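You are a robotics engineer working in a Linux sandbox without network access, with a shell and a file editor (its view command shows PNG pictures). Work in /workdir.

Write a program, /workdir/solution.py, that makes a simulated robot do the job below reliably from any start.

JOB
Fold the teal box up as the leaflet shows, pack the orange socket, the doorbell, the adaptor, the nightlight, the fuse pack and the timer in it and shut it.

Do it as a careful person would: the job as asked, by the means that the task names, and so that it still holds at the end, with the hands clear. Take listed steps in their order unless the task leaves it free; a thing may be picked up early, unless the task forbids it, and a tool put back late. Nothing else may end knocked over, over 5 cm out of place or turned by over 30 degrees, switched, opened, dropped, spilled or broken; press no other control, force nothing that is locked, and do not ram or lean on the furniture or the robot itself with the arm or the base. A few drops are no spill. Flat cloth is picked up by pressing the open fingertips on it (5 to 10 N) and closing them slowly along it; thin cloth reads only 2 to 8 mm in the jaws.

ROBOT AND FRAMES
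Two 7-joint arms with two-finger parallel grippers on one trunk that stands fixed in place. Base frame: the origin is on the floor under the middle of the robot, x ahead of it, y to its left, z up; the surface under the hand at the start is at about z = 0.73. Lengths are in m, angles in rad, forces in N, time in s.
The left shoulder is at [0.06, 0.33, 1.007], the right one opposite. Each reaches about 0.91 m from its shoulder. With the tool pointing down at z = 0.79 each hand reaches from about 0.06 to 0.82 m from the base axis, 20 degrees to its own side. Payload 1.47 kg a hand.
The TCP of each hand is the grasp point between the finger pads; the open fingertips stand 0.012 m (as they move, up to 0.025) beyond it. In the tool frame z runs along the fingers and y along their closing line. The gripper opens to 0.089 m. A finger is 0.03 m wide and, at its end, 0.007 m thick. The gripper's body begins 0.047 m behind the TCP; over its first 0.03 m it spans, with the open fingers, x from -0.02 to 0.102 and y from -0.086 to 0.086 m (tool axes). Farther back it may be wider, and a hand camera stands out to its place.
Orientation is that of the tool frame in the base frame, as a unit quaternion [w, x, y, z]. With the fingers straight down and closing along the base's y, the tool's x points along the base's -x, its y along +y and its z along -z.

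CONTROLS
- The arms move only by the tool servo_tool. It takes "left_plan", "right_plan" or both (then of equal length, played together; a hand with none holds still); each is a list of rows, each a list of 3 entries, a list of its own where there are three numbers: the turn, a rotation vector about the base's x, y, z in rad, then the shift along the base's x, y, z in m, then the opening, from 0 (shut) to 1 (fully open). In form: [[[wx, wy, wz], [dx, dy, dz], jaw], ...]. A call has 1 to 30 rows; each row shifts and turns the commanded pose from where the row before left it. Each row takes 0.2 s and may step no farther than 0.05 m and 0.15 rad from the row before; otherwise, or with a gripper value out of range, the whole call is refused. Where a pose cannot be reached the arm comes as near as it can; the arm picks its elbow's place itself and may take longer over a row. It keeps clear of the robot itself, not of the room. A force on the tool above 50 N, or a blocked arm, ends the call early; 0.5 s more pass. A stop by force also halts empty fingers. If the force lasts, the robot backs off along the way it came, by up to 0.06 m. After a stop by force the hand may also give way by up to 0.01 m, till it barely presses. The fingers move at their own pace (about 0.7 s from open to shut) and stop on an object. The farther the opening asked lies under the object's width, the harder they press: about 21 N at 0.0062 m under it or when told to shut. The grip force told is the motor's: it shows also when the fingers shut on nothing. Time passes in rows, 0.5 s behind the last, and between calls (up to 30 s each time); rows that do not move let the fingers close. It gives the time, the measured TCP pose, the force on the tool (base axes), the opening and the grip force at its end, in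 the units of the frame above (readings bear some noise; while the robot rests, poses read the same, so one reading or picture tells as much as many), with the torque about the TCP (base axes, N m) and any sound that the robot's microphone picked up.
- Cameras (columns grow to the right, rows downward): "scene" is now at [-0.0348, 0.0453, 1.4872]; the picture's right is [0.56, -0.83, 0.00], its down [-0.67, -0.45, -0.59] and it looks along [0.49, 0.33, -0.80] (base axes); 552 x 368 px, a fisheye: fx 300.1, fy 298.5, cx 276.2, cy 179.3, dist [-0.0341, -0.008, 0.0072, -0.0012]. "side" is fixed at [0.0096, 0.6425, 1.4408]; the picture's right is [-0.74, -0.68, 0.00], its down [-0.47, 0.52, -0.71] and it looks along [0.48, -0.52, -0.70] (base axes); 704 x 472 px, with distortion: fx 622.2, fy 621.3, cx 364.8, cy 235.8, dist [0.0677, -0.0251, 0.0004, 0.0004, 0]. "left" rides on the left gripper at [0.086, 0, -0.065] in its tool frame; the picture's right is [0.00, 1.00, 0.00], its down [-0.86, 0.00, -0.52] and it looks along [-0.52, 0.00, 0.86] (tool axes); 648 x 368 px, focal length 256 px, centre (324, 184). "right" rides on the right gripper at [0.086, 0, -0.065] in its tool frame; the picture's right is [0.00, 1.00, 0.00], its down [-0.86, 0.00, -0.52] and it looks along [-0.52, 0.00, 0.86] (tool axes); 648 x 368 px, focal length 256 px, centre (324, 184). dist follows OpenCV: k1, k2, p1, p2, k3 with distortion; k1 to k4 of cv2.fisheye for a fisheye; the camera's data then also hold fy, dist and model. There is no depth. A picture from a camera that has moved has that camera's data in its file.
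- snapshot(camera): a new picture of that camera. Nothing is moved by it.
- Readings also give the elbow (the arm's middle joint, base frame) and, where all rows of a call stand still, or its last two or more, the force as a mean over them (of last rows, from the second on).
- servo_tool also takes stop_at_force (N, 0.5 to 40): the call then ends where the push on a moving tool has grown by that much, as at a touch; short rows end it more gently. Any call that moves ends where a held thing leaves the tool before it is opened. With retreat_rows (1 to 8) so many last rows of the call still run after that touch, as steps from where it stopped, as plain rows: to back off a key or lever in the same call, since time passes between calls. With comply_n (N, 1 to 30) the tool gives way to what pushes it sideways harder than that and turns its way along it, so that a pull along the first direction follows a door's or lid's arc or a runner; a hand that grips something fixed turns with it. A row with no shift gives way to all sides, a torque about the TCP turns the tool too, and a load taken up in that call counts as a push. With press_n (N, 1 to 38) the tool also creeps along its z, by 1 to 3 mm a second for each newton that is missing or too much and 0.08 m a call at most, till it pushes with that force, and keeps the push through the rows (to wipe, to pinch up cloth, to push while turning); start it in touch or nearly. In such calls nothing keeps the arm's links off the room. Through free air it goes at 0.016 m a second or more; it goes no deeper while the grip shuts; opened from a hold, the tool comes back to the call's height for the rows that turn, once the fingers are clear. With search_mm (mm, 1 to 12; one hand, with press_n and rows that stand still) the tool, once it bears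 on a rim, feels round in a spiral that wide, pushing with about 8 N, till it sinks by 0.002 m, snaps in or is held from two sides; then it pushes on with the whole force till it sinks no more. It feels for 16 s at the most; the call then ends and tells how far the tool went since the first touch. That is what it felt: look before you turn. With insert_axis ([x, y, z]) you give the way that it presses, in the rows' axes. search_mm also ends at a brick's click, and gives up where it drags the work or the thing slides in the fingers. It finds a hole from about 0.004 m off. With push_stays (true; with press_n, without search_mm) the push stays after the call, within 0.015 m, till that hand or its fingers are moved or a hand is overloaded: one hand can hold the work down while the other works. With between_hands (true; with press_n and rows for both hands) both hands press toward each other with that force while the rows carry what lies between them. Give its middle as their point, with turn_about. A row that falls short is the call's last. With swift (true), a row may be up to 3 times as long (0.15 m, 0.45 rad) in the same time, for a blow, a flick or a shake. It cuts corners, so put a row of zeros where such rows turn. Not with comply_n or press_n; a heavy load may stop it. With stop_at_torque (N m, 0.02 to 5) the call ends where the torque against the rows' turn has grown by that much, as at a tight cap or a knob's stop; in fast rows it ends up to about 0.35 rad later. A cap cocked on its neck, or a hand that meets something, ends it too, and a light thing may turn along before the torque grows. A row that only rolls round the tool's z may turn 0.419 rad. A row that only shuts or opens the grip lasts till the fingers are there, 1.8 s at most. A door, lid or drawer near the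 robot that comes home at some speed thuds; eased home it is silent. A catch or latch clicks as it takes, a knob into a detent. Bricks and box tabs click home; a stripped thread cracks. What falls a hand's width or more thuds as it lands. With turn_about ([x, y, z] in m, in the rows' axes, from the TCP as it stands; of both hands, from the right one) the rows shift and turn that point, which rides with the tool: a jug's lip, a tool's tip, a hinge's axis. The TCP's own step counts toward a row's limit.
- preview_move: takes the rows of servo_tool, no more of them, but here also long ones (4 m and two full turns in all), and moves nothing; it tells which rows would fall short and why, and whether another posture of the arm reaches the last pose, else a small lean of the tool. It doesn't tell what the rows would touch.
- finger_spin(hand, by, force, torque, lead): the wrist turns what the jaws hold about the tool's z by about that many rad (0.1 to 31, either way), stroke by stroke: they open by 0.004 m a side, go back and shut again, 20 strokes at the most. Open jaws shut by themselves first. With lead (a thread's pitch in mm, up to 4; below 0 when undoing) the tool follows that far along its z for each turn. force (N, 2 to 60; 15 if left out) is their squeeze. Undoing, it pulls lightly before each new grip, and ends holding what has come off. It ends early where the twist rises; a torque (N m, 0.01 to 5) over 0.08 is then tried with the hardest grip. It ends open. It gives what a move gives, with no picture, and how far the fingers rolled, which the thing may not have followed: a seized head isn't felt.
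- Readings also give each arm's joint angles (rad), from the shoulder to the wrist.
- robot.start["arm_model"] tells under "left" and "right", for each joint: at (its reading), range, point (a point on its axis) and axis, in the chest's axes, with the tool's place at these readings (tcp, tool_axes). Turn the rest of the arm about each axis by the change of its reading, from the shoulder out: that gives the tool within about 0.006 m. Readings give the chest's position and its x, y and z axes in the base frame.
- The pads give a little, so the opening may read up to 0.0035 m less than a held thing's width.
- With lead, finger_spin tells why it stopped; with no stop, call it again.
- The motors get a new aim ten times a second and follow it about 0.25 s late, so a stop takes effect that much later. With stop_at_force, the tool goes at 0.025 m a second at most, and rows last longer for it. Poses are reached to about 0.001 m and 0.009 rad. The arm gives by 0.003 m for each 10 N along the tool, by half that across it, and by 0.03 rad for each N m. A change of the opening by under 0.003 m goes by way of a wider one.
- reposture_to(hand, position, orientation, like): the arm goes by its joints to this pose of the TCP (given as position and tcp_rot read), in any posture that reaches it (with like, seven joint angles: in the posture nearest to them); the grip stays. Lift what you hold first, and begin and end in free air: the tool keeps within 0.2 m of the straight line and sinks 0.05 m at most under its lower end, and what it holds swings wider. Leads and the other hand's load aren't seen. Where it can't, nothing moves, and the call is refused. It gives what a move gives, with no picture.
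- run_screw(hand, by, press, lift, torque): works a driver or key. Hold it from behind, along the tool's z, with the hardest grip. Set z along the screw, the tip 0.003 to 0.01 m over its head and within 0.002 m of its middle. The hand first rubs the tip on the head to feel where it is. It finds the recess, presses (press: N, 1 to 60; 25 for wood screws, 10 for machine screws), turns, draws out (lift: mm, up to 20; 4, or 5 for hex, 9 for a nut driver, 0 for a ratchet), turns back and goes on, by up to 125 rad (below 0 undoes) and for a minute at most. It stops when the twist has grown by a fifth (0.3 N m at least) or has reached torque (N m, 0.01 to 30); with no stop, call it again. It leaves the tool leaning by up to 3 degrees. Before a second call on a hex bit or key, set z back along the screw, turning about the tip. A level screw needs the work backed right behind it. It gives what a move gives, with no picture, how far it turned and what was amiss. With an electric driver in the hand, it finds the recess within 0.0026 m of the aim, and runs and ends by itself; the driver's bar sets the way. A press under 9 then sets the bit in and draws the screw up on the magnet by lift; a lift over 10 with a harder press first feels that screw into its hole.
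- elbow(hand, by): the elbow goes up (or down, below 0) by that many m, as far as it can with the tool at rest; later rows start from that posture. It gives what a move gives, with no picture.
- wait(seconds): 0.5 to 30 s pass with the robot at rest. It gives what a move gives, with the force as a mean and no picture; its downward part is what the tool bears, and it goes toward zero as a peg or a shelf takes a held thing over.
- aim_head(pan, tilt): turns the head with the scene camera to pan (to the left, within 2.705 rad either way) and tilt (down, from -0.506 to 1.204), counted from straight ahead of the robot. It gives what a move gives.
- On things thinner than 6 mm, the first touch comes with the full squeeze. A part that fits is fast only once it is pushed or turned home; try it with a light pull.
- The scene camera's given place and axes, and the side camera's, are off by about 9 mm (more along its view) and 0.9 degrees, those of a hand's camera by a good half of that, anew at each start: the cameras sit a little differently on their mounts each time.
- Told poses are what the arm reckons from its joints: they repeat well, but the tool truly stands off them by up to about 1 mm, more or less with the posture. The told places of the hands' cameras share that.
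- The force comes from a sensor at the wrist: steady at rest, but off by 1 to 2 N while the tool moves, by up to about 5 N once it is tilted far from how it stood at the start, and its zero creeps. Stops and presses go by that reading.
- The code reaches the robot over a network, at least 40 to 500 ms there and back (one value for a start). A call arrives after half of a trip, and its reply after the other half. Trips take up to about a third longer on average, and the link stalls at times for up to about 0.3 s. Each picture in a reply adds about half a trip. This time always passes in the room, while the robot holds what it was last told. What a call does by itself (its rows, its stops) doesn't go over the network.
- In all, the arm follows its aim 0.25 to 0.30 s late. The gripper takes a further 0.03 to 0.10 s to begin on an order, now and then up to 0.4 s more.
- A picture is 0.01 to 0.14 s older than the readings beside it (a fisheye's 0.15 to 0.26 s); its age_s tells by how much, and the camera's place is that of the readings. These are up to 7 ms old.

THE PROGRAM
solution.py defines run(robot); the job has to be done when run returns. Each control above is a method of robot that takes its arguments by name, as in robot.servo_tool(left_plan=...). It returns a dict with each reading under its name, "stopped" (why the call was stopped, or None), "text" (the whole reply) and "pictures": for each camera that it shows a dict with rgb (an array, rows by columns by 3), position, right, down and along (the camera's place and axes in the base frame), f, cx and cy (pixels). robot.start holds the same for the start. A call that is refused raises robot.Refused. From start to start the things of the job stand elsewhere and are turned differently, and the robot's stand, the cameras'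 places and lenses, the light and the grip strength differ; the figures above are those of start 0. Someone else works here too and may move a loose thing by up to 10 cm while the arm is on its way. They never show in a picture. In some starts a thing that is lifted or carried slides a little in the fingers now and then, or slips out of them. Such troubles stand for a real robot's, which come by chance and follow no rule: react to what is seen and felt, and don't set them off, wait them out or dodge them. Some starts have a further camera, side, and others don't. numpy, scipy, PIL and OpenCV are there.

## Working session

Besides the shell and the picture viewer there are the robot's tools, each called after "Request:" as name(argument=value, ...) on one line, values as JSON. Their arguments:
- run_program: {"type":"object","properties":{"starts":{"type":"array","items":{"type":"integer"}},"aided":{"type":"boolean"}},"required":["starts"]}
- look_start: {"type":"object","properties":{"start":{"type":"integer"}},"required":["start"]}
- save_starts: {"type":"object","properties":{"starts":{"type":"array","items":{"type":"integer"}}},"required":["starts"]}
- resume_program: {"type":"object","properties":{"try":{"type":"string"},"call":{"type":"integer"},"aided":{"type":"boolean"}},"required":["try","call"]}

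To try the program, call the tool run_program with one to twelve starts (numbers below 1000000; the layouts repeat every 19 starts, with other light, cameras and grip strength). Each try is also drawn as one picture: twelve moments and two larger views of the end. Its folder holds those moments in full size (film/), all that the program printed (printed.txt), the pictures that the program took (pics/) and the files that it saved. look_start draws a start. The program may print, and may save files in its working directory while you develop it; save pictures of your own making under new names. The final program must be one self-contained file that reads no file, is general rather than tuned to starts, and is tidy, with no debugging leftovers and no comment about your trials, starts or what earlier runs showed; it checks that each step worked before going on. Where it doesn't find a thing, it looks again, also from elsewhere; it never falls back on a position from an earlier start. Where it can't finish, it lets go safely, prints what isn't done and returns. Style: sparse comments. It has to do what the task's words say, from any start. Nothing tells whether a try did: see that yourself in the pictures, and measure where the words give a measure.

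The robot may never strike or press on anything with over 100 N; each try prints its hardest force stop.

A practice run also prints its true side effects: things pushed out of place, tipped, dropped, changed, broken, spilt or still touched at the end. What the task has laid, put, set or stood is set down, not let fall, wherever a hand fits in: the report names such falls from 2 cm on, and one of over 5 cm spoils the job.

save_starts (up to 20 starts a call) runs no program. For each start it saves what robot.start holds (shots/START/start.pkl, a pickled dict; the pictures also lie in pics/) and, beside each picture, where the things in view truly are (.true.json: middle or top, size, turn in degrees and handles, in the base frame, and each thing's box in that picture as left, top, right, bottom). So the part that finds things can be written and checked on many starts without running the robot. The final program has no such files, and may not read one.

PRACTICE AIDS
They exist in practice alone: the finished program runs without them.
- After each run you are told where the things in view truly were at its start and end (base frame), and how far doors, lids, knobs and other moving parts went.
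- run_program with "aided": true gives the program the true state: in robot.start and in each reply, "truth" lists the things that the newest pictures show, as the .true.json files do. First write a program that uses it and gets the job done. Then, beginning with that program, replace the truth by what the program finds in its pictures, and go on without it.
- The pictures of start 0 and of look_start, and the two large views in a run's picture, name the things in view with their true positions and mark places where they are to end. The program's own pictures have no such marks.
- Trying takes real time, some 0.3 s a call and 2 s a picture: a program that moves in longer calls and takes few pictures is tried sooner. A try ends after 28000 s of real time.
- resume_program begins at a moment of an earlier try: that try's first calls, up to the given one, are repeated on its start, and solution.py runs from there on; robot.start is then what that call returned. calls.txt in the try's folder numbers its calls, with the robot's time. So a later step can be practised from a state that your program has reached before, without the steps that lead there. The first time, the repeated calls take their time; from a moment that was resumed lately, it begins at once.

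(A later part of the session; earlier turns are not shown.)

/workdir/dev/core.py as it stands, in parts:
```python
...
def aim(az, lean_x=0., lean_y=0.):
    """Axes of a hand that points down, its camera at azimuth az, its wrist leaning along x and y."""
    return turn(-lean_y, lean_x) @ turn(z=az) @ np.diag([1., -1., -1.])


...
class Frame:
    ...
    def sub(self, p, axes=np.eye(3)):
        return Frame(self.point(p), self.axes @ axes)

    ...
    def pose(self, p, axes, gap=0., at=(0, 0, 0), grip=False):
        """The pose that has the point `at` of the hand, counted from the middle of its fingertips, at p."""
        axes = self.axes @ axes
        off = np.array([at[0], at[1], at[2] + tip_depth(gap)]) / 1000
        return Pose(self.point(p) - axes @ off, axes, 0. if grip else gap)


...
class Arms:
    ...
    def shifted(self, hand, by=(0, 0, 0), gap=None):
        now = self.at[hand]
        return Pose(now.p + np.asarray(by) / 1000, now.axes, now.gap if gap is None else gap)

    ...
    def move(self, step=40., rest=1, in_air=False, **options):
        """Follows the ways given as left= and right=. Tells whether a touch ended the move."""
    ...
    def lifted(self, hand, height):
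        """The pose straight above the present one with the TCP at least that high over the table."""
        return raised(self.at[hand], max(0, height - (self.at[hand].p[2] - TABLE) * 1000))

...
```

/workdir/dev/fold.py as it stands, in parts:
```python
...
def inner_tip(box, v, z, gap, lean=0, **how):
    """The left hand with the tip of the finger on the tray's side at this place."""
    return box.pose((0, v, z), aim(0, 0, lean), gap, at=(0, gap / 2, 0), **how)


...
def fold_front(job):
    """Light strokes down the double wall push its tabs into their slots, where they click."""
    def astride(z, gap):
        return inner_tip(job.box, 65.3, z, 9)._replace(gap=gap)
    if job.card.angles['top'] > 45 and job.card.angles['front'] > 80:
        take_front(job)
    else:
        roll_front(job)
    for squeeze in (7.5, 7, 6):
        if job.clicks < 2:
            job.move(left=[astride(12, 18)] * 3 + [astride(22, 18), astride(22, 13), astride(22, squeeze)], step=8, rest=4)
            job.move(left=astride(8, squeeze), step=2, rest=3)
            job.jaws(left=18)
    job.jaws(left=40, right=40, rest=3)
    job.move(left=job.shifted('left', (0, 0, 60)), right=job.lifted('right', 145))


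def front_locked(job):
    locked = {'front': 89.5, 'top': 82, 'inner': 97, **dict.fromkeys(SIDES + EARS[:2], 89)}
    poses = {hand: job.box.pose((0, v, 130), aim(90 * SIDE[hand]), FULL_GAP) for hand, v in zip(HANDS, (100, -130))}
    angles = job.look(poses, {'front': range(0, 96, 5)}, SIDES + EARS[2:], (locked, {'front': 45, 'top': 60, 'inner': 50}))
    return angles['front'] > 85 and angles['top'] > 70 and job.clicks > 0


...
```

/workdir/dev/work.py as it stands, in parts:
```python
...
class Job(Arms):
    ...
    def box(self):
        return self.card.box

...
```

```bash
cd /workdir && python3 - <<'E'
exec(open('dev/ed.py').read())
sub('fold','''    """Light strokes down the double wall push its tabs into their slots, where they click."""
    def astride(z, gap):
        return inner_tip(job.box, 65.3, z, 9)._replace(gap=gap)
''','''    """Light strokes down the double wall push its tabs into their slots, where they click; a press seats them."""
    def astride(z, gap):
        return inner_tip(job.box, 65.3, z, 9)._replace(gap=gap)

    def on_top(z):
        return job.box.pose((0, 70.5, z), aim(0))
''')
sub('fold','''    job.move(left=job.shifted('left', (0, 0, 60)), right=job.lifted('right', 145))
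''','''    job.move(left=job.shifted('left', (0, 0, 60)), right=job.lifted('right', 145))
    if job.clicks:
        job.move(left=[on_top(70)] * 4 + [on_top(62)])
        job.move(left=on_top(30), stop_at_force=25)
''')
sub('fold',"locked = {'front': 89.5, 'top': 82, 'inner': 97,","locked = {'front': 89.5, 'top': 87, 'inner': 92,")
E
cat > dev/final <<'E'
#!/bin/sh
cd /workdir && cat dev/core.py dev/see.py dev/things.py dev/table.py dev/work.py dev/items.py dev/fold.py dev/main.py > solution.py && python3 -m py_compile solution.py && wc solution.py
E
chmod +x dev/final; dev/mk drops=0.12 boxdrops=0.4
```

```text
(no output)
```

Request:
run_program(starts=[94,95,96,97,98,99,100,101,102,103,104,105], aided=true)

```text
start 94: the program ran to its end; ended at 940 s after 438 calls; force stops 0; side effects: none; picture: runs/062_start94/film.png
truly, at the start (base frame, m): teal box middle [0.434, -0.07, 0.731], turned 176.0 degrees; orange socket middle [0.421, 0.162, 0.74], turned 11.0 degrees; teal box inside top [0.434, -0.072, 0.733], turned 176.0 degrees; doorbell middle [0.477, 0.298, 0.74], turned -66.0 degrees; adaptor middle [0.375, 0.316, 0.74], turned 89.0 degrees; nightlight middle [0.652, 0.225, 0.74], turned -63.0 degrees; fuse pack middle [0.553, 0.176, 0.74], turned -64.0 degrees; timer middle [0.663, 0.132, 0.74], turned 130.0 degrees; teal box back wall middle [0.427, -0.169, 0.731], turned to -0.0 degrees (shut 90.0, open 0.0); teal box left side middle [0.55, -0.078, 0.731], turned to 0.0 degrees (shut 90.0, open 0.0); teal box left back ear middle [0.542, -0.176, 0.731], turned to 0.0 degrees (shut 90.0, open 0.0); teal box right side middle [0.318, -0.062, 0.731], turned to 0.0 degrees (shut 90.0, open 0.0); teal box front wall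 middle [0.441, 0.028, 0.731], turned to -0.0 degrees (shut 90.0, open 0.0); teal box right back ear middle [0.311, -0.16, 0.731], turned to 0.0 degrees (shut 90.0, open 0.0); teal box lid middle [0.42, -0.262, 0.731], turned to 0.0 degrees (shut 90.0, open 0.0); teal box wall top middle [0.442, 0.056, 0.731], turned to -0.0 degrees (shut 90.0, open 0.0)
truly, at the end (base frame, m): teal box middle [0.377, 0.001, 0.731], turned -91.0 degrees; orange socket middle [0.427, -0.033, 0.743], turned 88.0 degrees; teal box inside top [0.378, 0.001, 0.733], turned -91.0 degrees; doorbell middle [0.331, -0.002, 0.743], turned -90.0 degrees; adaptor middle [0.37, -0.053, 0.743], turned 179.0 degrees; nightlight middle [0.429, 0.05, 0.743], turned 180.0 degrees; fuse pack middle [0.378, -0.002, 0.743], turned -91.0 degrees; timer middle [0.367, 0.054, 0.743], turned -1.0 degrees; teal box right lid wing middle [0.379, -0.087, 0.762], turned to 87.7 degrees (shut 90.0, open 0.0); teal box left lid wing middle [0.382, 0.089, 0.762], turned to 87.7 degrees (shut 90.0, open 0.0); teal box right side middle [0.375, -0.091, 0.756], turned to 89.2 degrees (shut 90.0, open 0.0); teal box left side middle [0.378, 0.093, 0.756], turned to 89.4 degrees (shut 90.0, open 0.0); teal box right back ear middle [0.447, -0.064, 0.756], turned to 89.5 degrees (shut 90.0, open 0.0); teal box left back ear middle [0.448, 0.064, 0.756], turned to 89.4 degrees (shut 90.0, open 0.0); teal box right front ear middle [0.305, -0.061, 0.756], turned to 89.6 degrees (shut 90.0, open 0.0); teal box left front ear middle [0.306, 0.065, 0.756], turned to 89.6 degrees (shut 90.0, open 0.0)
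truly, parts that move: teal box back wall turns from 90 (shut) to 0 (open) degrees: -0 at the start, -0.4 to 90 on the way, 87.4 at the end; teal box left side turns from 90 (shut) to 0 (open) degrees: 0 at the start, 0 to 136.4 on the way, 89.4 at the end; teal box left back ear turns from 90 (shut) to 0 (open) degrees: 0 at the start, -2.7 to 161.9 on the way, 89.4 at the end; teal box right side turns from 90 (shut) to 0 (open) degrees: 0 at the start, 0 to 137.1 on the way, 89.2 at the end; teal box front wall turns from 90 (shut) to 0 (open) degrees: -0 at the start, -0 to 90.7 on the way, 89.4 at the end; teal box right back ear turns from 90 (shut) to 0 (open) degrees: 0 at the start, -3.7 to 160.3 on the way, 89.5 at the end; teal box lid turns from 90 (shut) to 0 (open) degrees: 0 at the start, -0.3 to 92.3 on the way, 92.3 at the end; teal box wall top turns from 90 (shut) to 0 (open) degrees: -0 at the start, -0 to 97.8 on the way, 84.8 at the end

start 95: the program ran to its end; ended at 981 s after 469 calls; force stops 0; side effects: none; picture: runs/062_start95/film.png
truly, at the start (base frame, m): teal box middle [0.36, 0.038, 0.731], turned 174.0 degrees; orange socket middle [0.271, 0.306, 0.74], turned -83.0 degrees; teal box inside top [0.36, 0.037, 0.733], turned 174.0 degrees; doorbell middle [0.373, 0.266, 0.74], turned 12.0 degrees; adaptor middle [0.495, 0.377, 0.74], turned -111.0 degrees; nightlight middle [0.389, 0.363, 0.74], turned 30.0 degrees; fuse pack middle [0.615, 0.217, 0.74], turned 171.0 degrees; timer middle [0.523, 0.249, 0.74], turned 76.0 degrees; teal box left side middle [0.475, 0.025, 0.731], turned to 0.0 degrees (shut 90.0, open 0.0); teal box left front ear middle [0.486, 0.125, 0.731], turned to -0.0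 degrees (shut 90.0, open 0.0); teal box left back ear middle [0.464, -0.072, 0.731], turned to 0.0 degrees (shut 90.0, open 0.0); box leaflet middle [0.658, -0.076, 0.863], turned -92.0 degrees; teal box front wall middle [0.371, 0.136, 0.731], turned to -0.0 degrees (shut 90.0, open 0.0); teal box back wall middle [0.349, -0.06, 0.731], turned to -0.0 degrees (shut 90.0, open 0.0); teal box wall top middle [0.374, 0.164, 0.731], turned to -0.0 degrees (shut 90.0, open 0.0); teal box inner wall middle [0.377, 0.191, 0.731], turned to -0.0 degrees (shut 90.0, open 0.0)
truly, at the end (base frame, m): teal box middle [0.323, -0.002, 0.731], turned -90.0 degrees; orange socket middle [0.374, -0.037, 0.743], turned -90.0 degrees; teal box inside top [0.325, -0.002, 0.733], turned -90.0 degrees; doorbell middle [0.281, -0.008, 0.743], turned -89.0 degrees; adaptor middle [0.318, -0.056, 0.743], turned -180.0 degrees; nightlight middle [0.374, 0.044, 0.743], turned -179.0 degrees; fuse pack middle [0.323, -0.006, 0.743], turned -90.0 degrees; timer middle [0.311, 0.049, 0.743], turned 0.0 degrees; teal box left lid wing middle [0.326, 0.086, 0.762], turned to 87.8 degrees (shut 90.0, open 0.0); teal box right lid wing middle [0.328, -0.089, 0.762], turned to 87.7 degrees (shut 90.0, open 0.0); teal box left side middle [0.322, 0.09, 0.756], turned to 89.4 degrees (shut 90.0, open 0.0); teal box right side middle [0.324, -0.094, 0.756], turned to 89.2 degrees (shut 90.0, open 0.0); teal box left back ear middle [0.394, 0.063, 0.756], turned to 89.6 degrees (shut 90.0, open 0.0); teal box left front ear middle [0.252, 0.06, 0.756], turned to 89.6 degrees (shut 90.0, open 0.0); teal box right back ear middle [0.395, -0.065, 0.756], turned to 89.8 degrees (shut 90.0, open 0.0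); teal box right front ear middle [0.253, -0.065, 0.756], turned to 89.6 degrees (shut 90.0, open 0.0)
truly, parts that move: teal box left side turns from 90 (shut) to 0 (open) degrees: 0 at the start, 0 to 136.3 on the way, 89.4 at the end; teal box left front ear turns from 90 (shut) to 0 (open) degrees: -0 at the start, -2.5 to 144.7 on the way, 89.6 at the end; teal box left back ear turns from 90 (shut) to 0 (open) degrees: 0 at the start, -2.6 to 159.8 on the way, 89.6 at the end; teal box front wall turns from 90 (shut) to 0 (open) degrees: -0 at the start, -0 to 90.7 on the way, 89.4 at the end; teal box back wall turns from 90 (shut) to 0 (open) degrees: -0 at the start, -0.6 to 90.5 on the way, 87.5 at the end; teal box wall top turns from 90 (shut) to 0 (open) degrees: -0 at the start, -0 to 97.4 on the way, 85 at the end; teal box inner wall turns from 90 (shut) to 0 (open) degrees: -0 at the start, -0 to 108.7 on the way, 94.1 at the end; teal box left lid wing turns from 90 (shut) to 0 (open) degrees: 0 at the start, 0 to 107.4 on the way, 87.8 at the end

start 96: the program ran to its end; ended at 1186 s after 587 calls; force stops 0; side effects: none; picture: runs/062_start96/film.png
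truly, at the start (base frame, m): teal box middle [0.466, -0.061, 0.731], turned -180.0 degrees; orange socket middle [0.256, 0.146, 0.74], turned 95.0 degrees; teal box inside top [0.466, -0.063, 0.733], turned -180.0 degrees; doorbell middle [0.585, 0.172, 0.74], turned -174.0 degrees; adaptor middle [0.315, 0.355, 0.74], turned 157.0 degrees; nightlight middle [0.612, 0.281, 0.74], turned -25.0 degrees; fuse pack middle [0.394, 0.261, 0.74], turned -86.0 degrees; timer middle [0.385, 0.186, 0.74], turned -177.0 degrees; teal box front wall middle [0.466, 0.037, 0.731], turned to -0.0 degrees (shut 90.0, open 0.0); teal box wall top middle [0.466, 0.065, 0.731], turned to -0.0 degrees (shut 90.0, open 0.0); teal box inner wall middle [0.466, 0.093, 0.731], turned to -0.0 degrees (shut 90.0, open 0.0); teal box right front ear middle [0.35, 0.038, 0.731], turned to -0.0 degrees (shut 90.0, open 0.0); teal box left front ear middle [0.582, 0.039, 0.731], turned to -0.0 degrees (shut 90.0, open 0.0); teal box right side middle [0.35, -0.062, 0.731], turned to 0.0 degrees (shut 90.0, open 0.0); teal box left side middle [0.582, -0.061, 0.731], turned to 0.0 degrees (shut 90.0, open 0.0); teal box back wall middle [0.467, -0.16, 0.731], turned to -0.0 degrees (shut 90.0, open 0.0)
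truly, at the end (base frame, m): teal box middle [0.37, 0.01, 0.731], turned -90.0 degrees; doorbell middle [0.326, 0.005, 0.743], turned -89.0 degrees; teal box left lid wing middle [0.373, 0.098, 0.779], turned to 87.5 degrees (shut 90.0, open 0.0); teal box right lid wing middle [0.374, -0.077, 0.779], turned to 87.2 degrees (shut 90.0, open 0.0); teal box left side middle [0.37, 0.102, 0.756], turned to 89.3 degrees (shut 90.0, open 0.0); teal box right side middle [0.371, -0.082, 0.756], turned to 88.8 degrees (shut 90.0, open 0.0); teal box lid middle [0.38, 0.011, 0.796], turned to 80.8 degrees (shut 90.0, open 0.0); teal box lid flap middle [0.309, 0.01, 0.792], turned to 92.4 degrees (shut 90.0, open 0.0); teal box wall top middle [0.299, 0.01, 0.781], turned to 83.4 degrees (shut 90.0, open 0.0); teal box inner wall middle [0.303, 0.01, 0.757], turned to 95.7 degrees (shut 90.0, open 0.0); teal box back wall middle [0.446, 0.011, 0.756], turned to 86.2 degrees (shut 90.0, open 0.0); teal box front wall middle [0.296, 0.01, 0.756], turned to 89.4 degrees (shut 90.0, open 0.0); box leaflet middle [0.731, -0.136, 0.863], turned -86.0 degrees
truly, parts that move: teal box front wall turns from 90 (shut) to 0 (open) degrees: -0 at the start, -0 to 90.6 on the way, 89.4 at the end; teal box wall top turns from 90 (shut) to 0 (open) degrees: -0 at the start, -0.1 to 97.4 on the way, 83.4 at the end; teal box inner wall turns from 90 (shut) to 0 (open) degrees: -0 at the start, -0 to 108.8 on the way, 95.7 at the end; teal box right front ear turns from 90 (shut) to 0 (open) degrees: -0 at the start, -4.5 to 147.1 on the way, 89.6 at the end; teal box left front ear turns from 90 (shut) to 0 (open) degrees: -0 at the start, -1.5 to 144.5 on the way, 89.6 at the end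; teal box right side turns from 90 (shut) to 0 (open) degrees: 0 at the start, 0 to 137.7 on the way, 88.8 at the end; teal box left side turns from 90 (shut) to 0 (open) degrees: 0 at the start, 0 to 135.5 on the way, 89.3 at the end; teal box back wall turns from 90 (shut) to 0 (open) degrees: -0 at the start, -0.3 to 88.6 on the way, 86.2 at the end
Trouble while trying to tuck the flap in: the flap does not go in
Trouble while trying to tuck the flap in: the flap does not go in
Trouble while trying to tuck the flap in: the flap does not go in
Trouble while trying to tuck the flap in: the flap does not go in

start 97: the program ran to its end; ended at 1032 s after 503 calls; force stops 0; side effects: none; picture: runs/062_start97/film.png
truly, at the start (base frame, m): teal box middle [0.483, -0.193, 0.731], turned 179.0 degrees; orange socket middle [0.496, 0.066, 0.74], turned -170.0 degrees; teal box inside top [0.483, -0.195, 0.733], turned 179.0 degrees; doorbell middle [0.564, 0.179, 0.74], turned 115.0 degrees; adaptor middle [0.726, 0.12, 0.74], turned 20.0 degrees; nightlight middle [0.711, -0.037, 0.74], turned -155.0 degrees; fuse pack middle [0.386, 0.166, 0.74], turned 161.0 degrees; timer middle [0.611, 0.029, 0.74], turned -99.0 degrees; teal box left back ear middle [0.597, -0.293, 0.731], turned to 0.0 degrees (shut 90.0, open 0.0); teal box left lid wing middle [0.585, -0.39, 0.731], turned to 0.0 degrees (shut 90.0, open 0.0); teal box back wall middle [0.481, -0.292, 0.731], turned to -0.0 degrees (shut 90.0, open 0.0); teal box lid middle [0.48, -0.386, 0.731], turned to 0.0 degrees (shut 90.0, open 0.0); teal box left side middle [0.599, -0.195, 0.731], turned to 0.0 degrees (shut 90.0, open 0.0); teal box lid flap middle [0.478,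 -0.475, 0.731], turned to 0.0 degrees (shut 90.0, open 0.0); teal box right back ear middle [0.365, -0.29, 0.731], turned to 0.0 degrees (shut 90.0, open 0.0); teal box right lid wing middle [0.374, -0.387, 0.731], turned to 0.0 degrees (shut 90.0, open 0.0)
truly, at the end (base frame, m): teal box middle [0.418, -0.002, 0.731], turned -90.0 degrees; orange socket middle [0.468, -0.04, 0.743], turned 89.0 degrees; teal box inside top [0.419, -0.002, 0.733], turned -90.0 degrees; doorbell middle [0.375, -0.007, 0.743], turned -91.0 degrees; adaptor middle [0.414, -0.057, 0.743], turned 179.0 degrees; nightlight middle [0.469, 0.044, 0.743], turned 180.0 degrees; fuse pack middle [0.42, -0.006, 0.743], turned -91.0 degrees; timer middle [0.408, 0.048, 0.743], turned -1.0 degrees; teal box left lid wing middle [0.422, 0.086, 0.762], turned to 87.7 degrees (shut 90.0, open 0.0); teal box right lid wing middle [0.421, -0.09, 0.762], turned to 87.7 degrees (shut 90.0, open 0.0); teal box left side middle [0.418, 0.09, 0.756], turned to 89.3 degrees (shut 90.0, open 0.0); teal box right side middle [0.417, -0.094, 0.756], turned to 89.2 degrees (shut 90.0, open 0.0); teal box left back ear middle [0.489, 0.062, 0.756], turned to 89.4 degrees (shut 90.0, open 0.0); teal box right back ear middle [0.488, -0.067, 0.756], turned to 89.5 degrees (shut 90.0, open 0.0); teal box left front ear middle [0.347, 0.061, 0.756], turned to 89.6 degrees (shut 90.0, open 0.0); teal box right front ear middle [0.346, -0.064, 0.756], turned to 89.6 degrees (shut 90.0, open 0.0)
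truly, parts that move: teal box left back ear turns from 90 (shut) to 0 (open) degrees: 0 at the start, -0.9 to 163.6 on the way, 89.4 at the end; teal box left lid wing turns from 90 (shut) to 0 (open) degrees: 0 at the start, -0.1 to 107.4 on the way, 87.7 at the end; teal box back wall turns from 90 (shut) to 0 (open) degrees: -0 at the start, -0.4 to 89.1 on the way, 87.4 at the end; teal box lid turns from 90 (shut) to 0 (open) degrees: 0 at the start, -0.3 to 92.5 on the way, 92.5 at the end; teal box left side turns from 90 (shut) to 0 (open) degrees: 0 at the start, 0 to 135 on the way, 89.3 at the end; teal box lid flap turns from 90 (shut) to 0 (open) degrees: 0 at the start, -0.3 to 115.8 on the way, 87.1 at the end; teal box right back ear turns from 90 (shut) to 0 (open) degrees: 0 at the start, -5 to 161.6 on the way, 89.5 at the end; teal box right lid wing turns from 90 (shut) to 0 (open) degrees: 0 at the start, -0.2 to 108.2 on the way, 87.7 at the end

start 98: the program ran to its end; ended at 1037 s after 490 calls; force stops 0; side effects: none; picture: runs/062_start98/film.png
truly, at the start (base frame, m): teal box middle [0.452, -0.196, 0.731], turned -163.0 degrees; orange socket middle [0.392, 0.067, 0.74], turned 91.0 degrees; teal box inside top [0.452, -0.198, 0.733], turned -163.0 degrees; doorbell middle [0.519, 0.03, 0.74], turned 76.0 degrees; adaptor middle [0.522, 0.115, 0.74], turned -139.0 degrees; nightlight middle [0.309, 0.106, 0.74], turned 179.0 degrees; fuse pack middle [0.646, 0.147, 0.74], turned 70.0 degrees; timer middle [0.631, -0.033, 0.74], turned -97.0 degrees; teal box left back ear middle [0.592, -0.255, 0.731], turned to 0.0 degrees (shut 90.0, open 0.0); teal box back wall middle [0.481, -0.29, 0.731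], turned to -0.0 degrees (shut 90.0, open 0.0); teal box left side middle [0.563, -0.162, 0.731], turned to 0.0 degrees (shut 90.0, open 0.0); teal box left lid wing middle [0.611, -0.351, 0.731], turned to 0.0 degrees (shut 90.0, open 0.0); teal box lid middle [0.509, -0.38, 0.731], turned to 0.0 degrees (shut 90.0, open 0.0); teal box left front ear middle [0.533, -0.066, 0.731], turned to -0.0 degrees (shut 90.0, open 0.0); teal box right back ear middle [0.37, -0.324, 0.731], turned to 0.0 degrees (shut 90.0, open 0.0); teal box front wall middle [0.423, -0.102, 0.731], turned to -0.0 degrees (shut 90.0, open 0.0)
truly, at the end (base frame, m): teal box middle [0.367, 0.0, 0.731], turned -91.0 degrees; orange socket middle [0.418, -0.035, 0.743], turned 88.0 degrees; teal box inside top [0.369, 0.0, 0.733], turned -91.0 degrees; doorbell middle [0.325, -0.006, 0.743], turned -91.0 degrees; adaptor middle [0.363, -0.055, 0.743], turned 179.0 degrees; nightlight middle [0.419, 0.05, 0.743], turned 180.0 degrees; fuse pack middle [0.369, -0.004, 0.743], turned -91.0 degrees; timer middle [0.359, 0.049, 0.743], turned 0.0 degrees; teal box left lid wing middle [0.372, 0.088, 0.762], turned to 87.7 degrees (shut 90.0, open 0.0); teal box right lid wing middle [0.37, -0.087, 0.762], turned to 87.7 degrees (shut 90.0, open 0.0); teal box left side middle [0.368, 0.092, 0.756], turned to 89.3 degrees (shut 90.0, open 0.0); teal box right side middle [0.366, -0.091, 0.756], turned to 89.2 degrees (shut 90.0, open 0.0); teal box left back ear middle [0.439, 0.064, 0.756], turned to 89.4 degrees (shut 90.0, open 0.0); teal box right back ear middle [0.437, -0.065, 0.756], turned to 89.4 degrees (shut 90.0, open 0.0); teal box left front ear middle [0.297, 0.064, 0.756], turned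 to 89.6 degrees (shut 90.0, open 0.0); teal box right front ear middle [0.295, -0.061, 0.756], turned to 89.6 degrees (shut 90.0, open 0.0)
truly, parts that move: teal box left back ear turns from 90 (shut) to 0 (open) degrees: 0 at the start, -0.9 to 158 on the way, 89.4 at the end; teal box back wall turns from 90 (shut) to 0 (open) degrees: -0 at the start, -0.4 to 90.5 on the way, 87.4 at the end; teal box left side turns from 90 (shut) to 0 (open) degrees: 0 at the start, 0 to 134.9 on the way, 89.3 at the end; teal box left lid wing turns from 90 (shut) to 0 (open) degrees: 0 at the start, 0 to 108.2 on the way, 87.7 at the end; teal box lid turns from 90 (shut) to 0 (open) degrees: 0 at the start, -9.6 to 92.6 on the way, 92.6 at the end; teal box left front ear turns from 90 (shut) to 0 (open) degrees: -0 at the start, -0.8 to 147.1 on the way, 89.6 at the end; teal box right back ear turns from 90 (shut) to 0 (open) degrees: 0 at the start, -4.3 to 160.4 on the way, 89.4 at the end; teal box front wall turns from 90 (shut) to 0 (open) degrees: -0 at the start, -0 to 91 on the way, 89.6 at the end

start 99: the program ran to its end; ended at 1096 s after 491 calls; force stops 0; side effects: none; picture: runs/062_start99/film.png
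truly, at the start (base frame, m): teal box middle [0.539, -0.127, 0.731], turned 147.0 degrees; orange socket middle [0.551, 0.262, 0.74], turned -50.0 degrees; teal box inside top [0.538, -0.128, 0.733], turned 147.0 degrees; doorbell middle [0.409, 0.042, 0.74], turned -148.0 degrees; adaptor middle [0.755, 0.212, 0.74], turned 138.0 degrees; nightlight middle [0.673, 0.072, 0.74], turned 28.0 degrees; fuse pack middle [0.562, 0.126, 0.74], turned -159.0 degrees; timer middle [0.472, 0.143, 0.74], turned 2.0 degrees; teal box right side middle [0.442, -0.063, 0.731], turned to 0.0 degrees (shut 90.0, open 0.0); teal box right back ear middle [0.388, -0.145, 0.731], turned to 0.0 degrees (shut 90.0, open 0.0); teal box back wall middle [0.484, -0.209, 0.731], turned to -0.0 degrees (shut 90.0, open 0.0); teal box right front ear middle [0.497, 0.02, 0.731], turned to -0.0 degrees (shut 90.0, open 0.0); teal box front wall middle [0.593, -0.044, 0.731], turned to -0.0 degrees (shut 90.0, open 0.0); teal box right lid wing middle [0.343, -0.232, 0.731], turned to 0.0 degrees (shut 90.0, open 0.0); teal box lid middle [0.433, -0.288, 0.731], turned to -0.0 degrees (shut 90.0, open 0.0); teal box wall top middle [0.608, -0.021, 0.731], turned to -0.0 degrees (shut 90.0, open 0.0)
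truly, at the end (base frame, m): teal box middle [0.413, 0.011, 0.731], turned -90.0 degrees; orange socket middle [0.463, -0.025, 0.743], turned 90.0 degrees; teal box inside top [0.415, 0.011, 0.733], turned -90.0 degrees; doorbell middle [0.367, 0.006, 0.743], turned -90.0 degrees; adaptor middle [0.408, -0.043, 0.743], turned -180.0 degrees; nightlight middle [0.464, 0.057, 0.743], turned 180.0 degrees; fuse pack middle [0.415, 0.008, 0.743], turned -90.0 degrees; timer middle [0.402, 0.063, 0.743], turned 0.0 degrees; teal box left lid wing middle [0.418, 0.099, 0.762], turned to 87.7 degrees (shut 90.0, open 0.0); teal box right lid wing middle [0.416, -0.076, 0.762], turned to 87.7 degrees (shut 90.0, open 0.0); teal box right side middle [0.412, -0.08, 0.756], turned to 89.2 degrees (shut 90.0, open 0.0); teal box left side middle [0.414, 0.103, 0.756], turned to 89.3 degrees (shut 90.0, open 0.0); teal box left back ear middle [0.484, 0.075, 0.756], turned to 89.4 degrees (shut 90.0, open 0.0); teal box right back ear middle [0.484, -0.053, 0.756], turned to 89.4 degrees (shut 90.0, open 0.0); teal box right front ear middle [0.342, -0.051, 0.756], turned to 89.6 degrees (shut 90.0, open 0.0); teal box left front ear middle [0.342, 0.074, 0.756], turned to 89.6 degrees (shut 90.0, open 0.0)
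truly, parts that move: teal box right side turns from 90 (shut) to 0 (open) degrees: 0 at the start, 0 to 137.3 on the way, 89.2 at the end; teal box right back ear turns from 90 (shut) to 0 (open) degrees: 0 at the start, -4.1 to 163.1 on the way, 89.4 at the end; teal box back wall turns from 90 (shut) to 0 (open) degrees: -0 at the start, -0.3 to 90.5 on the way, 87.4 at the end; teal box right front ear turns from 90 (shut) to 0 (open) degrees: -0 at the start, -3.9 to 144.7 on the way, 89.6 at the end; teal box front wall turns from 90 (shut) to 0 (open) degrees: -0 at the start, -0 to 90.8 on the way, 89.4 at the end; teal box right lid wing turns from 90 (shut) to 0 (open) degrees: 0 at the start, 0 to 107.7 on the way, 87.7 at the end; teal box lid turns from 90 (shut) to 0 (open) degrees: -0 at the start, -0.3 to 92.3 on the way, 92.3 at the end; teal box wall top turns from 90 (shut) to 0 (open) degrees: -0 at the start, -0 to 97.4 on the way, 83.8 at the end

start 100: the program ran to its end; ended at 1067 s after 498 calls; force stops 0; side effects: none; picture: runs/062_start100/film.png
truly, at the start (base frame, m): teal box middle [0.459, -0.228, 0.731], turned -148.0 degrees; orange socket middle [0.62, 0.209, 0.74], turned 11.0 degrees; teal box inside top [0.46, -0.229, 0.733], turned -148.0 degrees; doorbell middle [0.399, 0.097, 0.74], turned -127.0 degrees; adaptor middle [0.619, 0.091, 0.74], turned 102.0 degrees; nightlight middle [0.35, -0.037, 0.74], turned -87.0 degrees; fuse pack middle [0.483, 0.017, 0.74], turned -74.0 degrees; timer middle [0.612, 0.003, 0.74], turned 32.0 degrees; teal box left side middle [0.557, -0.166, 0.731], turned to 0.0 degrees (shut 90.0, open 0.0); teal box back wall middle [0.511, -0.311, 0.731],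 turned to -0.0 degrees (shut 90.0, open 0.0); teal box front wall middle [0.406, -0.144, 0.731], turned to -0.0 degrees (shut 90.0, open 0.0); teal box left back ear middle [0.609, -0.249, 0.731], turned to 0.0 degrees (shut 90.0, open 0.0); teal box wall top middle [0.391, -0.121, 0.731], turned to -0.0 degrees (shut 90.0, open 0.0); teal box right side middle [0.36, -0.29, 0.731], turned to 0.0 degrees (shut 90.0, open 0.0); teal box left front ear middle [0.504, -0.081, 0.731], turned to -0.0 degrees (shut 90.0, open 0.0); teal box inner wall middle [0.377, -0.097, 0.731], turned to -0.0 degrees (shut 90.0, open 0.0)
truly, at the end (base frame, m): teal box middle [0.374, 0.002, 0.731], turned -90.0 degrees; orange socket middle [0.424, -0.034, 0.743], turned 90.0 degrees; teal box inside top [0.376, 0.002, 0.733], turned -90.0 degrees; doorbell middle [0.329, -0.003, 0.743], turned -90.0 degrees; adaptor middle [0.369, -0.052, 0.743], turned 180.0 degrees; nightlight middle [0.424, 0.051, 0.743], turned 179.0 degrees; fuse pack middle [0.373, -0.001, 0.743], turned -90.0 degrees; timer middle [0.363, 0.051, 0.743], turned 0.0 degrees; teal box left lid wing middle [0.378, 0.089, 0.762], turned to 87.8 degrees (shut 90.0, open 0.0); teal box right lid wing middle [0.378, -0.086, 0.762], turned to 87.7 degrees (shut 90.0, open 0.0); teal box left side middle [0.374, 0.093, 0.756], turned to 89.5 degrees (shut 90.0, open 0.0); teal box right side middle [0.374, -0.09, 0.756], turned to 89.2 degrees (shut 90.0, open 0.0); teal box left back ear middle [0.445, 0.066, 0.756], turned to 89.4 degrees (shut 90.0, open 0.0); teal box right back ear middle [0.445, -0.063, 0.756], turned to 89.6 degrees (shut 90.0, open 0.0); teal box left front ear middle [0.303, 0.064, 0.756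], turned to 89.6 degrees (shut 90.0, open 0.0); teal box right front ear middle [0.303, -0.061, 0.756], turned to 89.6 degrees (shut 90.0, open 0.0)
truly, parts that move: teal box left side turns from 90 (shut) to 0 (open) degrees: 0 at the start, 0 to 135 on the way, 89.5 at the end; teal box back wall turns from 90 (shut) to 0 (open) degrees: -0 at the start, -0.3 to 89.2 on the way, 87.4 at the end; teal box front wall turns from 90 (shut) to 0 (open) degrees: -0 at the start, -0 to 90.7 on the way, 89.4 at the end; teal box left back ear turns from 90 (shut) to 0 (open) degrees: 0 at the start, -1 to 161.7 on the way, 89.4 at the end; teal box wall top turns from 90 (shut) to 0 (open) degrees: -0 at the start, -0.1 to 97.5 on the way, 83.6 at the end; teal box right side turns from 90 (shut) to 0 (open) degrees: 0 at the start, 0 to 138.1 on the way, 89.2 at the end; teal box left front ear turns from 90 (shut) to 0 (open) degrees: -0 at the start, -0.9 to 144.3 on the way, 89.6 at the end; teal box inner wall turns from 90 (shut) to 0 (open) degrees: -0 at the start, -0 to 109.6 on the way, 95.5 at the end

start 101: the program ran to its end; ended at 1218 s after 486 calls; force stops 0; side effects: none; picture: runs/062_start101/film.png
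truly, at the start (base frame, m): teal box middle [0.382, -0.167, 0.731], turned 179.0 degrees; orange socket middle [0.26, 0.193, 0.74], turned -70.0 degrees; teal box inside top [0.382, -0.169, 0.733], turned 179.0 degrees; doorbell middle [0.545, 0.19, 0.74], turned 46.0 degrees; adaptor middle [0.508, 0.034, 0.74], turned 57.0 degrees; nightlight middle [0.356, 0.257, 0.74], turned 153.0 degrees; fuse pack middle [0.456, 0.155, 0.74], turned -68.0 degrees; timer middle [0.368, 0.155, 0.74], turned 133.0 degrees; teal box left side middle [0.499, -0.17, 0.731], turned to 0.0 degrees (shut 90.0, open 0.0); teal box left front ear middle [0.501, -0.07, 0.731], turned to -0.0 degrees (shut 90.0, open 0.0); teal box front wall middle [0.385, -0.068, 0.731], turned to -0.0 degrees (shut 90.0, open 0.0); teal box wall top middle [0.386, -0.04, 0.731], turned to -0.0 degrees (shut 90.0, open 0.0); teal box inner wall middle [0.386, -0.013, 0.731], turned to -0.0 degrees (shut 90.0, open 0.0); teal box left back ear middle [0.496, -0.268, 0.731], turned to 0.0 degrees (shut 90.0, open 0.0); teal box back wall middle [0.38, -0.266, 0.731], turned to -0.0 degrees (shut 90.0, open 0.0); box leaflet middle [0.714, -0.131, 0.863], turned -105.0 degrees
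truly, at the end (base frame, m): teal box middle [0.361, 0.001, 0.731], turned -89.0 degrees; orange socket middle [0.412, -0.034, 0.743], turned 91.0 degrees; teal box inside top [0.363, 0.001, 0.733], turned -89.0 degrees; doorbell middle [0.316, -0.005, 0.743], turned -89.0 degrees; adaptor middle [0.355, -0.053, 0.743], turned -180.0 degrees; nightlight middle [0.411, 0.052, 0.743], turned -180.0 degrees; fuse pack middle [0.358, -0.003, 0.743], turned -89.0 degrees; timer middle [0.348, 0.051, 0.743], turned 0.0 degrees; teal box left lid wing middle [0.364, 0.089, 0.762], turned to 87.7 degrees (shut 90.0, open 0.0); teal box right lid wing middle [0.366, -0.087, 0.762], turned to 87.7 degrees (shut 90.0, open 0.0); teal box left side middle [0.36, 0.093, 0.756], turned to 89.4 degrees (shut 90.0, open 0.0); teal box right side middle [0.362, -0.091, 0.756], turned to 89.2 degrees (shut 90.0, open 0.0); teal box right back ear middle [0.433, -0.062, 0.756], turned to 90.4 degrees (shut 90.0, open 0.0); teal box left front ear middle [0.289, 0.063, 0.756], turned to 89.6 degrees (shut 90.0, open 0.0); teal box right front ear middle [0.291, -0.063, 0.756], turned to 89.6 degrees (shut 90.0, open 0.0); teal box lid middle [0.368, 0.001, 0.78], turned to 92.0 degrees (shut 90.0, open 0.0)
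truly, parts that move: teal box left side turns from 90 (shut) to 0 (open) degrees: 0 at the start, 0 to 135.9 on the way, 89.4 at the end; teal box left front ear turns from 90 (shut) to 0 (open) degrees: -0 at the start, -2 to 144.3 on the way, 89.6 at the end; teal box front wall turns from 90 (shut) to 0 (open) degrees: -0 at the start, -0 to 90.9 on the way, 89.4 at the end; teal box wall top turns from 90 (shut) to 0 (open) degrees: -0 at the start, -0 to 97.3 on the way, 85.5 at the end; teal box inner wall turns from 90 (shut) to 0 (open) degrees: -0 at the start, -0 to 108.5 on the way, 93.6 at the end; teal box left back ear turns from 90 (shut) to 0 (open) degrees: 0 at the start, -2.1 to 161 on the way, 89.5 at the end; teal box back wall turns from 90 (shut) to 0 (open) degrees: -0 at the start, -0.4 to 90.5 on the way, 88.1 at the end; teal box right side turns from 90 (shut) to 0 (open) degrees: 0 at the start, 0 to 137.4 on the way, 89.2 at the end

start 102: the program ran to its end; ended at 966 s after 432 calls; force stops 0; side effects: none; picture: runs/062_start102/film.png
truly, at the start (base frame, m): teal box middle [0.486, -0.064, 0.731], turned -167.0 degrees; orange socket middle [0.313, 0.351, 0.74], turned -70.0 degrees; teal box inside top [0.486, -0.066, 0.733], turned -167.0 degrees; doorbell middle [0.642, 0.293, 0.74], turned -94.0 degrees; adaptor middle [0.452, 0.156, 0.74], turned 91.0 degrees; nightlight middle [0.577, 0.421, 0.74], turned -6.0 degrees; fuse pack middle [0.498, 0.321, 0.74], turned -10.0 degrees; timer middle [0.527, 0.201, 0.74], turned -22.0 degrees; teal box front wall middle [0.463, 0.032, 0.731], turned to -0.0 degrees (shut 90.0, open 0.0); teal box wall top middle [0.457, 0.059, 0.731], turned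 to -0.0 degrees (shut 90.0, open 0.0); teal box right side middle [0.372, -0.091, 0.731], turned to 0.0 degrees (shut 90.0, open 0.0); teal box right front ear middle [0.35, 0.006, 0.731], turned to -0.0 degrees (shut 90.0, open 0.0); teal box inner wall middle [0.45, 0.086, 0.731], turned to -0.0 degrees (shut 90.0, open 0.0); teal box back wall middle [0.508, -0.161, 0.731], turned to -0.0 degrees (shut 90.0, open 0.0); teal box left side middle [0.599, -0.038, 0.731], turned to 0.0 degrees (shut 90.0, open 0.0); teal box left front ear middle [0.576, 0.059, 0.731], turned to -0.0 degrees (shut 90.0, open 0.0)
truly, at the end (base frame, m): teal box middle [0.368, 0.01, 0.731], turned -90.0 degrees; orange socket middle [0.418, -0.026, 0.743], turned -90.0 degrees; teal box inside top [0.37, 0.01, 0.733], turned -90.0 degrees; doorbell middle [0.323, 0.004, 0.743], turned -90.0 degrees; adaptor middle [0.364, -0.046, 0.743], turned 180.0 degrees; nightlight middle [0.418, 0.061, 0.743], turned -180.0 degrees; fuse pack middle [0.365, 0.006, 0.743], turned 90.0 degrees; timer middle [0.357, 0.06, 0.743], turned 0.0 degrees; teal box left lid wing middle [0.372, 0.097, 0.762], turned to 87.7 degrees (shut 90.0, open 0.0); teal box right lid wing middle [0.372, -0.078, 0.762], turned to 87.7 degrees (shut 90.0, open 0.0); teal box left side middle [0.368, 0.101, 0.756], turned to 89.3 degrees (shut 90.0, open 0.0); teal box right side middle [0.368, -0.082, 0.756], turned to 89.2 degrees (shut 90.0, open 0.0); teal box left back ear middle [0.439, 0.074, 0.756], turned to 89.4 degrees (shut 90.0, open 0.0); teal box right back ear middle [0.439, -0.055, 0.756], turned to 89.9 degrees (shut 90.0, open 0.0); teal box left front ear middle [0.297, 0.072, 0.756], turned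 to 89.6 degrees (shut 90.0, open 0.0); teal box right front ear middle [0.297, -0.053, 0.756], turned to 89.6 degrees (shut 90.0, open 0.0)
truly, parts that move: teal box front wall turns from 90 (shut) to 0 (open) degrees: -0 at the start, -0 to 90.7 on the way, 89.4 at the end; teal box wall top turns from 90 (shut) to 0 (open) degrees: -0 at the start, -0 to 97.4 on the way, 84.1 at the end; teal box right side turns from 90 (shut) to 0 (open) degrees: 0 at the start, 0 to 137.4 on the way, 89.2 at the end; teal box right front ear turns from 90 (shut) to 0 (open) degrees: -0 at the start, -4 to 144.8 on the way, 89.6 at the end; teal box inner wall turns from 90 (shut) to 0 (open) degrees: -0 at the start, -0 to 108.8 on the way, 95 at the end; teal box back wall turns from 90 (shut) to 0 (open) degrees: -0 at the start, -0.4 to 89.4 on the way, 87.6 at the end; teal box left side turns from 90 (shut) to 0 (open) degrees: 0 at the start, 0 to 134.7 on the way, 89.3 at the end; teal box left front ear turns from 90 (shut) to 0 (open) degrees: -0 at the start, -0.5 to 147 on the way, 89.6 at the end

start 103: the program ran to its end; ended at 1180 s after 568 calls; force stops 0; side effects: pk fuses was dropped, not set down; fuse pack was let fall 5 cm into its place; picture: runs/062_start103/film.png
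truly, at the start (base frame, m): teal box middle [0.486, -0.101, 0.731], turned -175.0 degrees; orange socket middle [0.351, 0.178, 0.74], turned -78.0 degrees; teal box inside top [0.486, -0.102, 0.733], turned -175.0 degrees; doorbell middle [0.589, 0.111, 0.74], turned -89.0 degrees; adaptor middle [0.427, 0.145, 0.74], turned 151.0 degrees; nightlight middle [0.709, 0.194, 0.74], turned -143.0 degrees; fuse pack middle [0.474, 0.288, 0.74], turned -175.0 degrees; timer middle [0.54, 0.338, 0.74], turned 21.0 degrees; teal box front wall middle [0.478, -0.002, 0.731], turned to -0.0 degrees (shut 90.0, open 0.0); teal box wall top middle [0.475, 0.026, 0.731], turned to -0.0 degrees (shut 90.0, open 0.0); teal box inner wall middle [0.473, 0.053, 0.731], turned to -0.0 degrees (shut 90.0, open 0.0); teal box right front ear middle [0.362, -0.011, 0.731], turned to -0.0 degrees (shut 90.0, open 0.0); teal box right side middle [0.371, -0.111, 0.731], turned to 0.0 degrees (shut 90.0, open 0.0); teal box left front ear middle [0.593, 0.009, 0.731], turned to -0.0 degrees (shut 90.0, open 0.0); teal box left side middle [0.602, -0.091, 0.731], turned to 0.0 degrees (shut 90.0, open 0.0); teal box back wall middle [0.495, -0.199, 0.731], turned to -0.0 degrees (shut 90.0, open 0.0)
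truly, at the end (base frame, m): teal box middle [0.374, -0.002, 0.731], turned -90.0 degrees; orange socket middle [0.424, -0.042, 0.743], turned 89.0 degrees; teal box inside top [0.376, -0.002, 0.733], turned -90.0 degrees; doorbell middle [0.335, -0.007, 0.743], turned -90.0 degrees; adaptor middle [0.37, -0.056, 0.743], turned 179.0 degrees; nightlight middle [0.425, 0.048, 0.743], turned 180.0 degrees; fuse pack middle [0.378, 0.016, 0.743], turned -82.0 degrees; timer middle [0.367, 0.028, 0.763], turned 180.0 degrees; teal box left lid wing middle [0.378, 0.086, 0.762], turned to 87.7 degrees (shut 90.0, open 0.0); teal box right lid wing middle [0.378, -0.089, 0.762], turned to 87.7 degrees (shut 90.0, open 0.0); teal box left side middle [0.374, 0.09, 0.756], turned to 89.3 degrees (shut 90.0, open 0.0); teal box right side middle [0.373, -0.094, 0.756], turned to 89.2 degrees (shut 90.0, open 0.0); teal box left front ear middle [0.303, 0.061, 0.756], turned to 89.6 degrees (shut 90.0, open 0.0); teal box left back ear middle [0.445, 0.062, 0.756], turned to 89.4 degrees (shut 90.0, open 0.0); teal box right back ear middle [0.445, -0.066, 0.756], turned to 89.4 degrees (shut 90.0, open 0.0); teal box right front ear middle [0.303, -0.064, 0.756], turned to 89.6 degrees (shut 90.0, open 0.0)
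truly, parts that move: teal box front wall turns from 90 (shut) to 0 (open) degrees: -0 at the start, -0 to 91.1 on the way, 89.4 at the end; teal box wall top turns from 90 (shut) to 0 (open) degrees: -0 at the start, -0 to 97.4 on the way, 85.9 at the end; teal box inner wall turns from 90 (shut) to 0 (open) degrees: -0 at the start, -0 to 108.7 on the way, 93.2 at the end; teal box right front ear turns from 90 (shut) to 0 (open) degrees: -0 at the start, -4.1 to 146.6 on the way, 89.6 at the end; teal box right side turns from 90 (shut) to 0 (open) degrees: 0 at the start, 0 to 137.4 on the way, 89.2 at the end; teal box left front ear turns from 90 (shut) to 0 (open) degrees: -0 at the start, -1.1 to 146.6 on the way, 89.6 at the end; teal box left side turns from 90 (shut) to 0 (open) degrees: 0 at the start, 0 to 135.2 on the way, 89.3 at the end; teal box back wall turns from 90 (shut) to 0 (open) degrees: -0 at the start, -0.3 to 89.5 on the way, 87.4 at the end

start 104: the program ran to its end; ended at 1129 s after 447 calls; force stops 1, the hardest at 55 N; side effects: none; picture: runs/062_start104/film.png
truly, at the start (base frame, m): teal box middle [0.422, -0.035, 0.731], turned -175.0 degrees; orange socket middle [0.419, 0.262, 0.74], turned -180.0 degrees; teal box inside top [0.422, -0.036, 0.733], turned -175.0 degrees; doorbell middle [0.429, 0.384, 0.74], turned -91.0 degrees; adaptor middle [0.618, 0.311, 0.74], turned -179.0 degrees; nightlight middle [0.321, 0.337, 0.74], turned 120.0 degrees; fuse pack middle [0.469, 0.207, 0.74], turned -88.0 degrees; timer middle [0.543, 0.212, 0.74], turned 88.0 degrees; teal box right side middle [0.306, -0.045, 0.731], turned to 0.0 degrees (shut 90.0, open 0.0); teal box back wall middle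 [0.431, -0.133, 0.731], turned to -0.0 degrees (shut 90.0, open 0.0); teal box front wall middle [0.413, 0.064, 0.731], turned to -0.0 degrees (shut 90.0, open 0.0); teal box right back ear middle [0.316, -0.143, 0.731], turned to 0.0 degrees (shut 90.0, open 0.0); teal box right front ear middle [0.298, 0.054, 0.731], turned to -0.0 degrees (shut 90.0, open 0.0); teal box wall top middle [0.411, 0.091, 0.731], turned to -0.0 degrees (shut 90.0, open 0.0); teal box left side middle [0.538, -0.024, 0.731], turned to 0.0 degrees (shut 90.0, open 0.0); teal box inner wall middle [0.408, 0.119, 0.731], turned to -0.0 degrees (shut 90.0, open 0.0)
truly, at the end (base frame, m): teal box middle [0.379, 0.003, 0.731], turned -90.0 degrees; orange socket middle [0.43, -0.031, 0.743], turned -90.0 degrees; teal box inside top [0.38, 0.003, 0.733], turned -90.0 degrees; doorbell middle [0.335, -0.001, 0.743], turned -89.0 degrees; adaptor middle [0.374, -0.051, 0.743], turned -180.0 degrees; nightlight middle [0.43, 0.052, 0.743], turned 180.0 degrees; fuse pack middle [0.378, 0.001, 0.743], turned 91.0 degrees; timer middle [0.368, 0.053, 0.743], turned 1.0 degrees; teal box left side middle [0.379, 0.094, 0.756], turned to 89.5 degrees (shut 90.0, open 0.0); teal box right side middle [0.379, -0.089, 0.756], turned to 89.2 degrees (shut 90.0, open 0.0); teal box left front ear middle [0.308, 0.065, 0.756], turned to 89.6 degrees (shut 90.0, open 0.0); teal box left back ear middle [0.449, 0.067, 0.756], turned to 90.0 degrees (shut 90.0, open 0.0); teal box right back ear middle [0.451, -0.062, 0.756], turned to 87.1 degrees (shut 90.0, open 0.0); teal box right front ear middle [0.308, -0.06, 0.756], turned to 89.6 degrees (shut 90.0, open 0.0); teal box wall top middle [0.308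, 0.003, 0.781], turned to 84.7 degrees (shut 90.0, open 0.0); teal box inner wall middle [0.311, 0.003, 0.757], turned to 94.5 degrees (shut 90.0, open 0.0)
truly, parts that move: teal box right side turns from 90 (shut) to 0 (open) degrees: 0 at the start, 0 to 138.3 on the way, 89.2 at the end; teal box back wall turns from 90 (shut) to 0 (open) degrees: -0 at the start, -0.4 to 0.6 on the way, 0 at the end; teal box front wall turns from 90 (shut) to 0 (open) degrees: -0 at the start, -0 to 90.7 on the way, 89.4 at the end; teal box right back ear turns from 90 (shut) to 0 (open) degrees: 0 at the start, -5.5 to 159.7 on the way, 87.1 at the end; teal box right front ear turns from 90 (shut) to 0 (open) degrees: -0 at the start, -5.3 to 145.6 on the way, 89.6 at the end; teal box wall top turns from 90 (shut) to 0 (open) degrees: -0 at the start, -0 to 97.4 on the way, 84.7 at the end; teal box left side turns from 90 (shut) to 0 (open) degrees: 0 at the start, 0 to 134.4 on the way, 89.5 at the end; teal box inner wall turns from 90 (shut) to 0 (open) degrees: -0 at the start, -0 to 110.7 on the way, 94.5 at the end
Trouble while trying to fold the wings of the lid: a move was stopped: stopped in row 3 (left hand): the force on the tool passed its limit at 55 N (the readings are from after the stop); the commanded pose is now the measured one

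start 105: the program ran to its end; ended at 1076 s after 476 calls; force stops 0; side effects: none; picture: runs/062_start105/film.png
truly, at the start (base frame, m): teal box middle [0.503, -0.128, 0.731], turned 173.0 degrees; orange socket middle [0.591, 0.26, 0.74], turned -87.0 degrees; teal box inside top [0.503, -0.129, 0.733], turned 173.0 degrees; doorbell middle [0.399, 0.191, 0.74], turned -49.0 degrees; adaptor middle [0.675, 0.129, 0.74], turned -55.0 degrees; nightlight middle [0.5, 0.157, 0.74], turned 149.0 degrees; fuse pack middle [0.524, 0.28, 0.74], turned 18.0 degrees; timer middle [0.578, 0.112, 0.74], turned -17.0 degrees; teal box left side middle [0.618, -0.141, 0.731], turned to 0.0 degrees (shut 90.0, open 0.0); teal box back wall middle [0.492, -0.226, 0.731], turned to -0.0 degrees (shut 90.0, open 0.0); teal box left back ear middle [0.607, -0.239, 0.731], turned to 0.0 degrees (shut 90.0, open 0.0); teal box front wall middle [0.514, -0.03, 0.731], turned to -0.0 degrees (shut 90.0, open 0.0); teal box left front ear middle [0.63, -0.042, 0.731], turned to -0.0 degrees (shut 90.0, open 0.0); teal box wall top middle [0.518, -0.002, 0.731], turned to -0.0 degrees (shut 90.0, open 0.0); teal box right side middle [0.388, -0.114, 0.731], turned to 0.0 degrees (shut 90.0, open 0.0); teal box lid middle [0.481, -0.319, 0.731], turned to 0.0 degrees (shut 90.0, open 0.0)
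truly, at the end (base frame, m): teal box middle [0.376, 0.013, 0.731], turned -91.0 degrees; orange socket middle [0.426, -0.024, 0.743], turned 88.0 degrees; teal box inside top [0.377, 0.013, 0.733], turned -91.0 degrees; doorbell middle [0.333, 0.008, 0.743], turned -91.0 degrees; adaptor middle [0.37, -0.043, 0.743], turned 179.0 degrees; nightlight middle [0.427, 0.06, 0.743], turned 178.0 degrees; fuse pack middle [0.373, 0.009, 0.743], turned 89.0 degrees; timer middle [0.367, 0.064, 0.743], turned -1.0 degrees; teal box left lid wing middle [0.382, 0.101, 0.762], turned to 87.7 degrees (shut 90.0, open 0.0); teal box right lid wing middle [0.378, -0.075, 0.762], turned to 87.7 degrees (shut 90.0, open 0.0); teal box left side middle [0.378, 0.105, 0.756], turned to 89.3 degrees (shut 90.0, open 0.0); teal box right side middle [0.374, -0.079, 0.756], turned to 89.2 degrees (shut 90.0, open 0.0); teal box left back ear middle [0.448, 0.076, 0.756], turned to 89.4 degrees (shut 90.0, open 0.0); teal box left front ear middle [0.306, 0.077, 0.756], turned to 89.6 degrees (shut 90.0, open 0.0); teal box right back ear middle [0.445, -0.053, 0.756], turned to 89.7 degrees (shut 90.0, open 0.0); teal box right front ear middle [0.303, -0.048, 0.756], turned to 89.6 degrees (shut 90.0, open 0.0)
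truly, parts that move: teal box left side turns from 90 (shut) to 0 (open) degrees: 0 at the start, 0 to 134.8 on the way, 89.3 at the end; teal box back wall turns from 90 (shut) to 0 (open) degrees: -0 at the start, -0.3 to 90 on the way, 87.4 at the end; teal box left back ear turns from 90 (shut) to 0 (open) degrees: 0 at the start, -0.7 to 160.3 on the way, 89.4 at the end; teal box front wall turns from 90 (shut) to 0 (open) degrees: -0 at the start, -0 to 90.9 on the way, 89.5 at the end; teal box left front ear turns from 90 (shut) to 0 (open) degrees: -0 at the start, -0.6 to 146.8 on the way, 89.6 at the end; teal box wall top turns from 90 (shut) to 0 (open) degrees: -0 at the start, -0 to 97.2 on the way, 81.7 at the end; teal box right side turns from 90 (shut) to 0 (open) degrees: 0 at the start, 0 to 137.5 on the way, 89.2 at the end; teal box lid turns from 90 (shut) to 0 (open) degrees: 0 at the start, -8.4 to 92.3 on the way, 92.3 at the end
```

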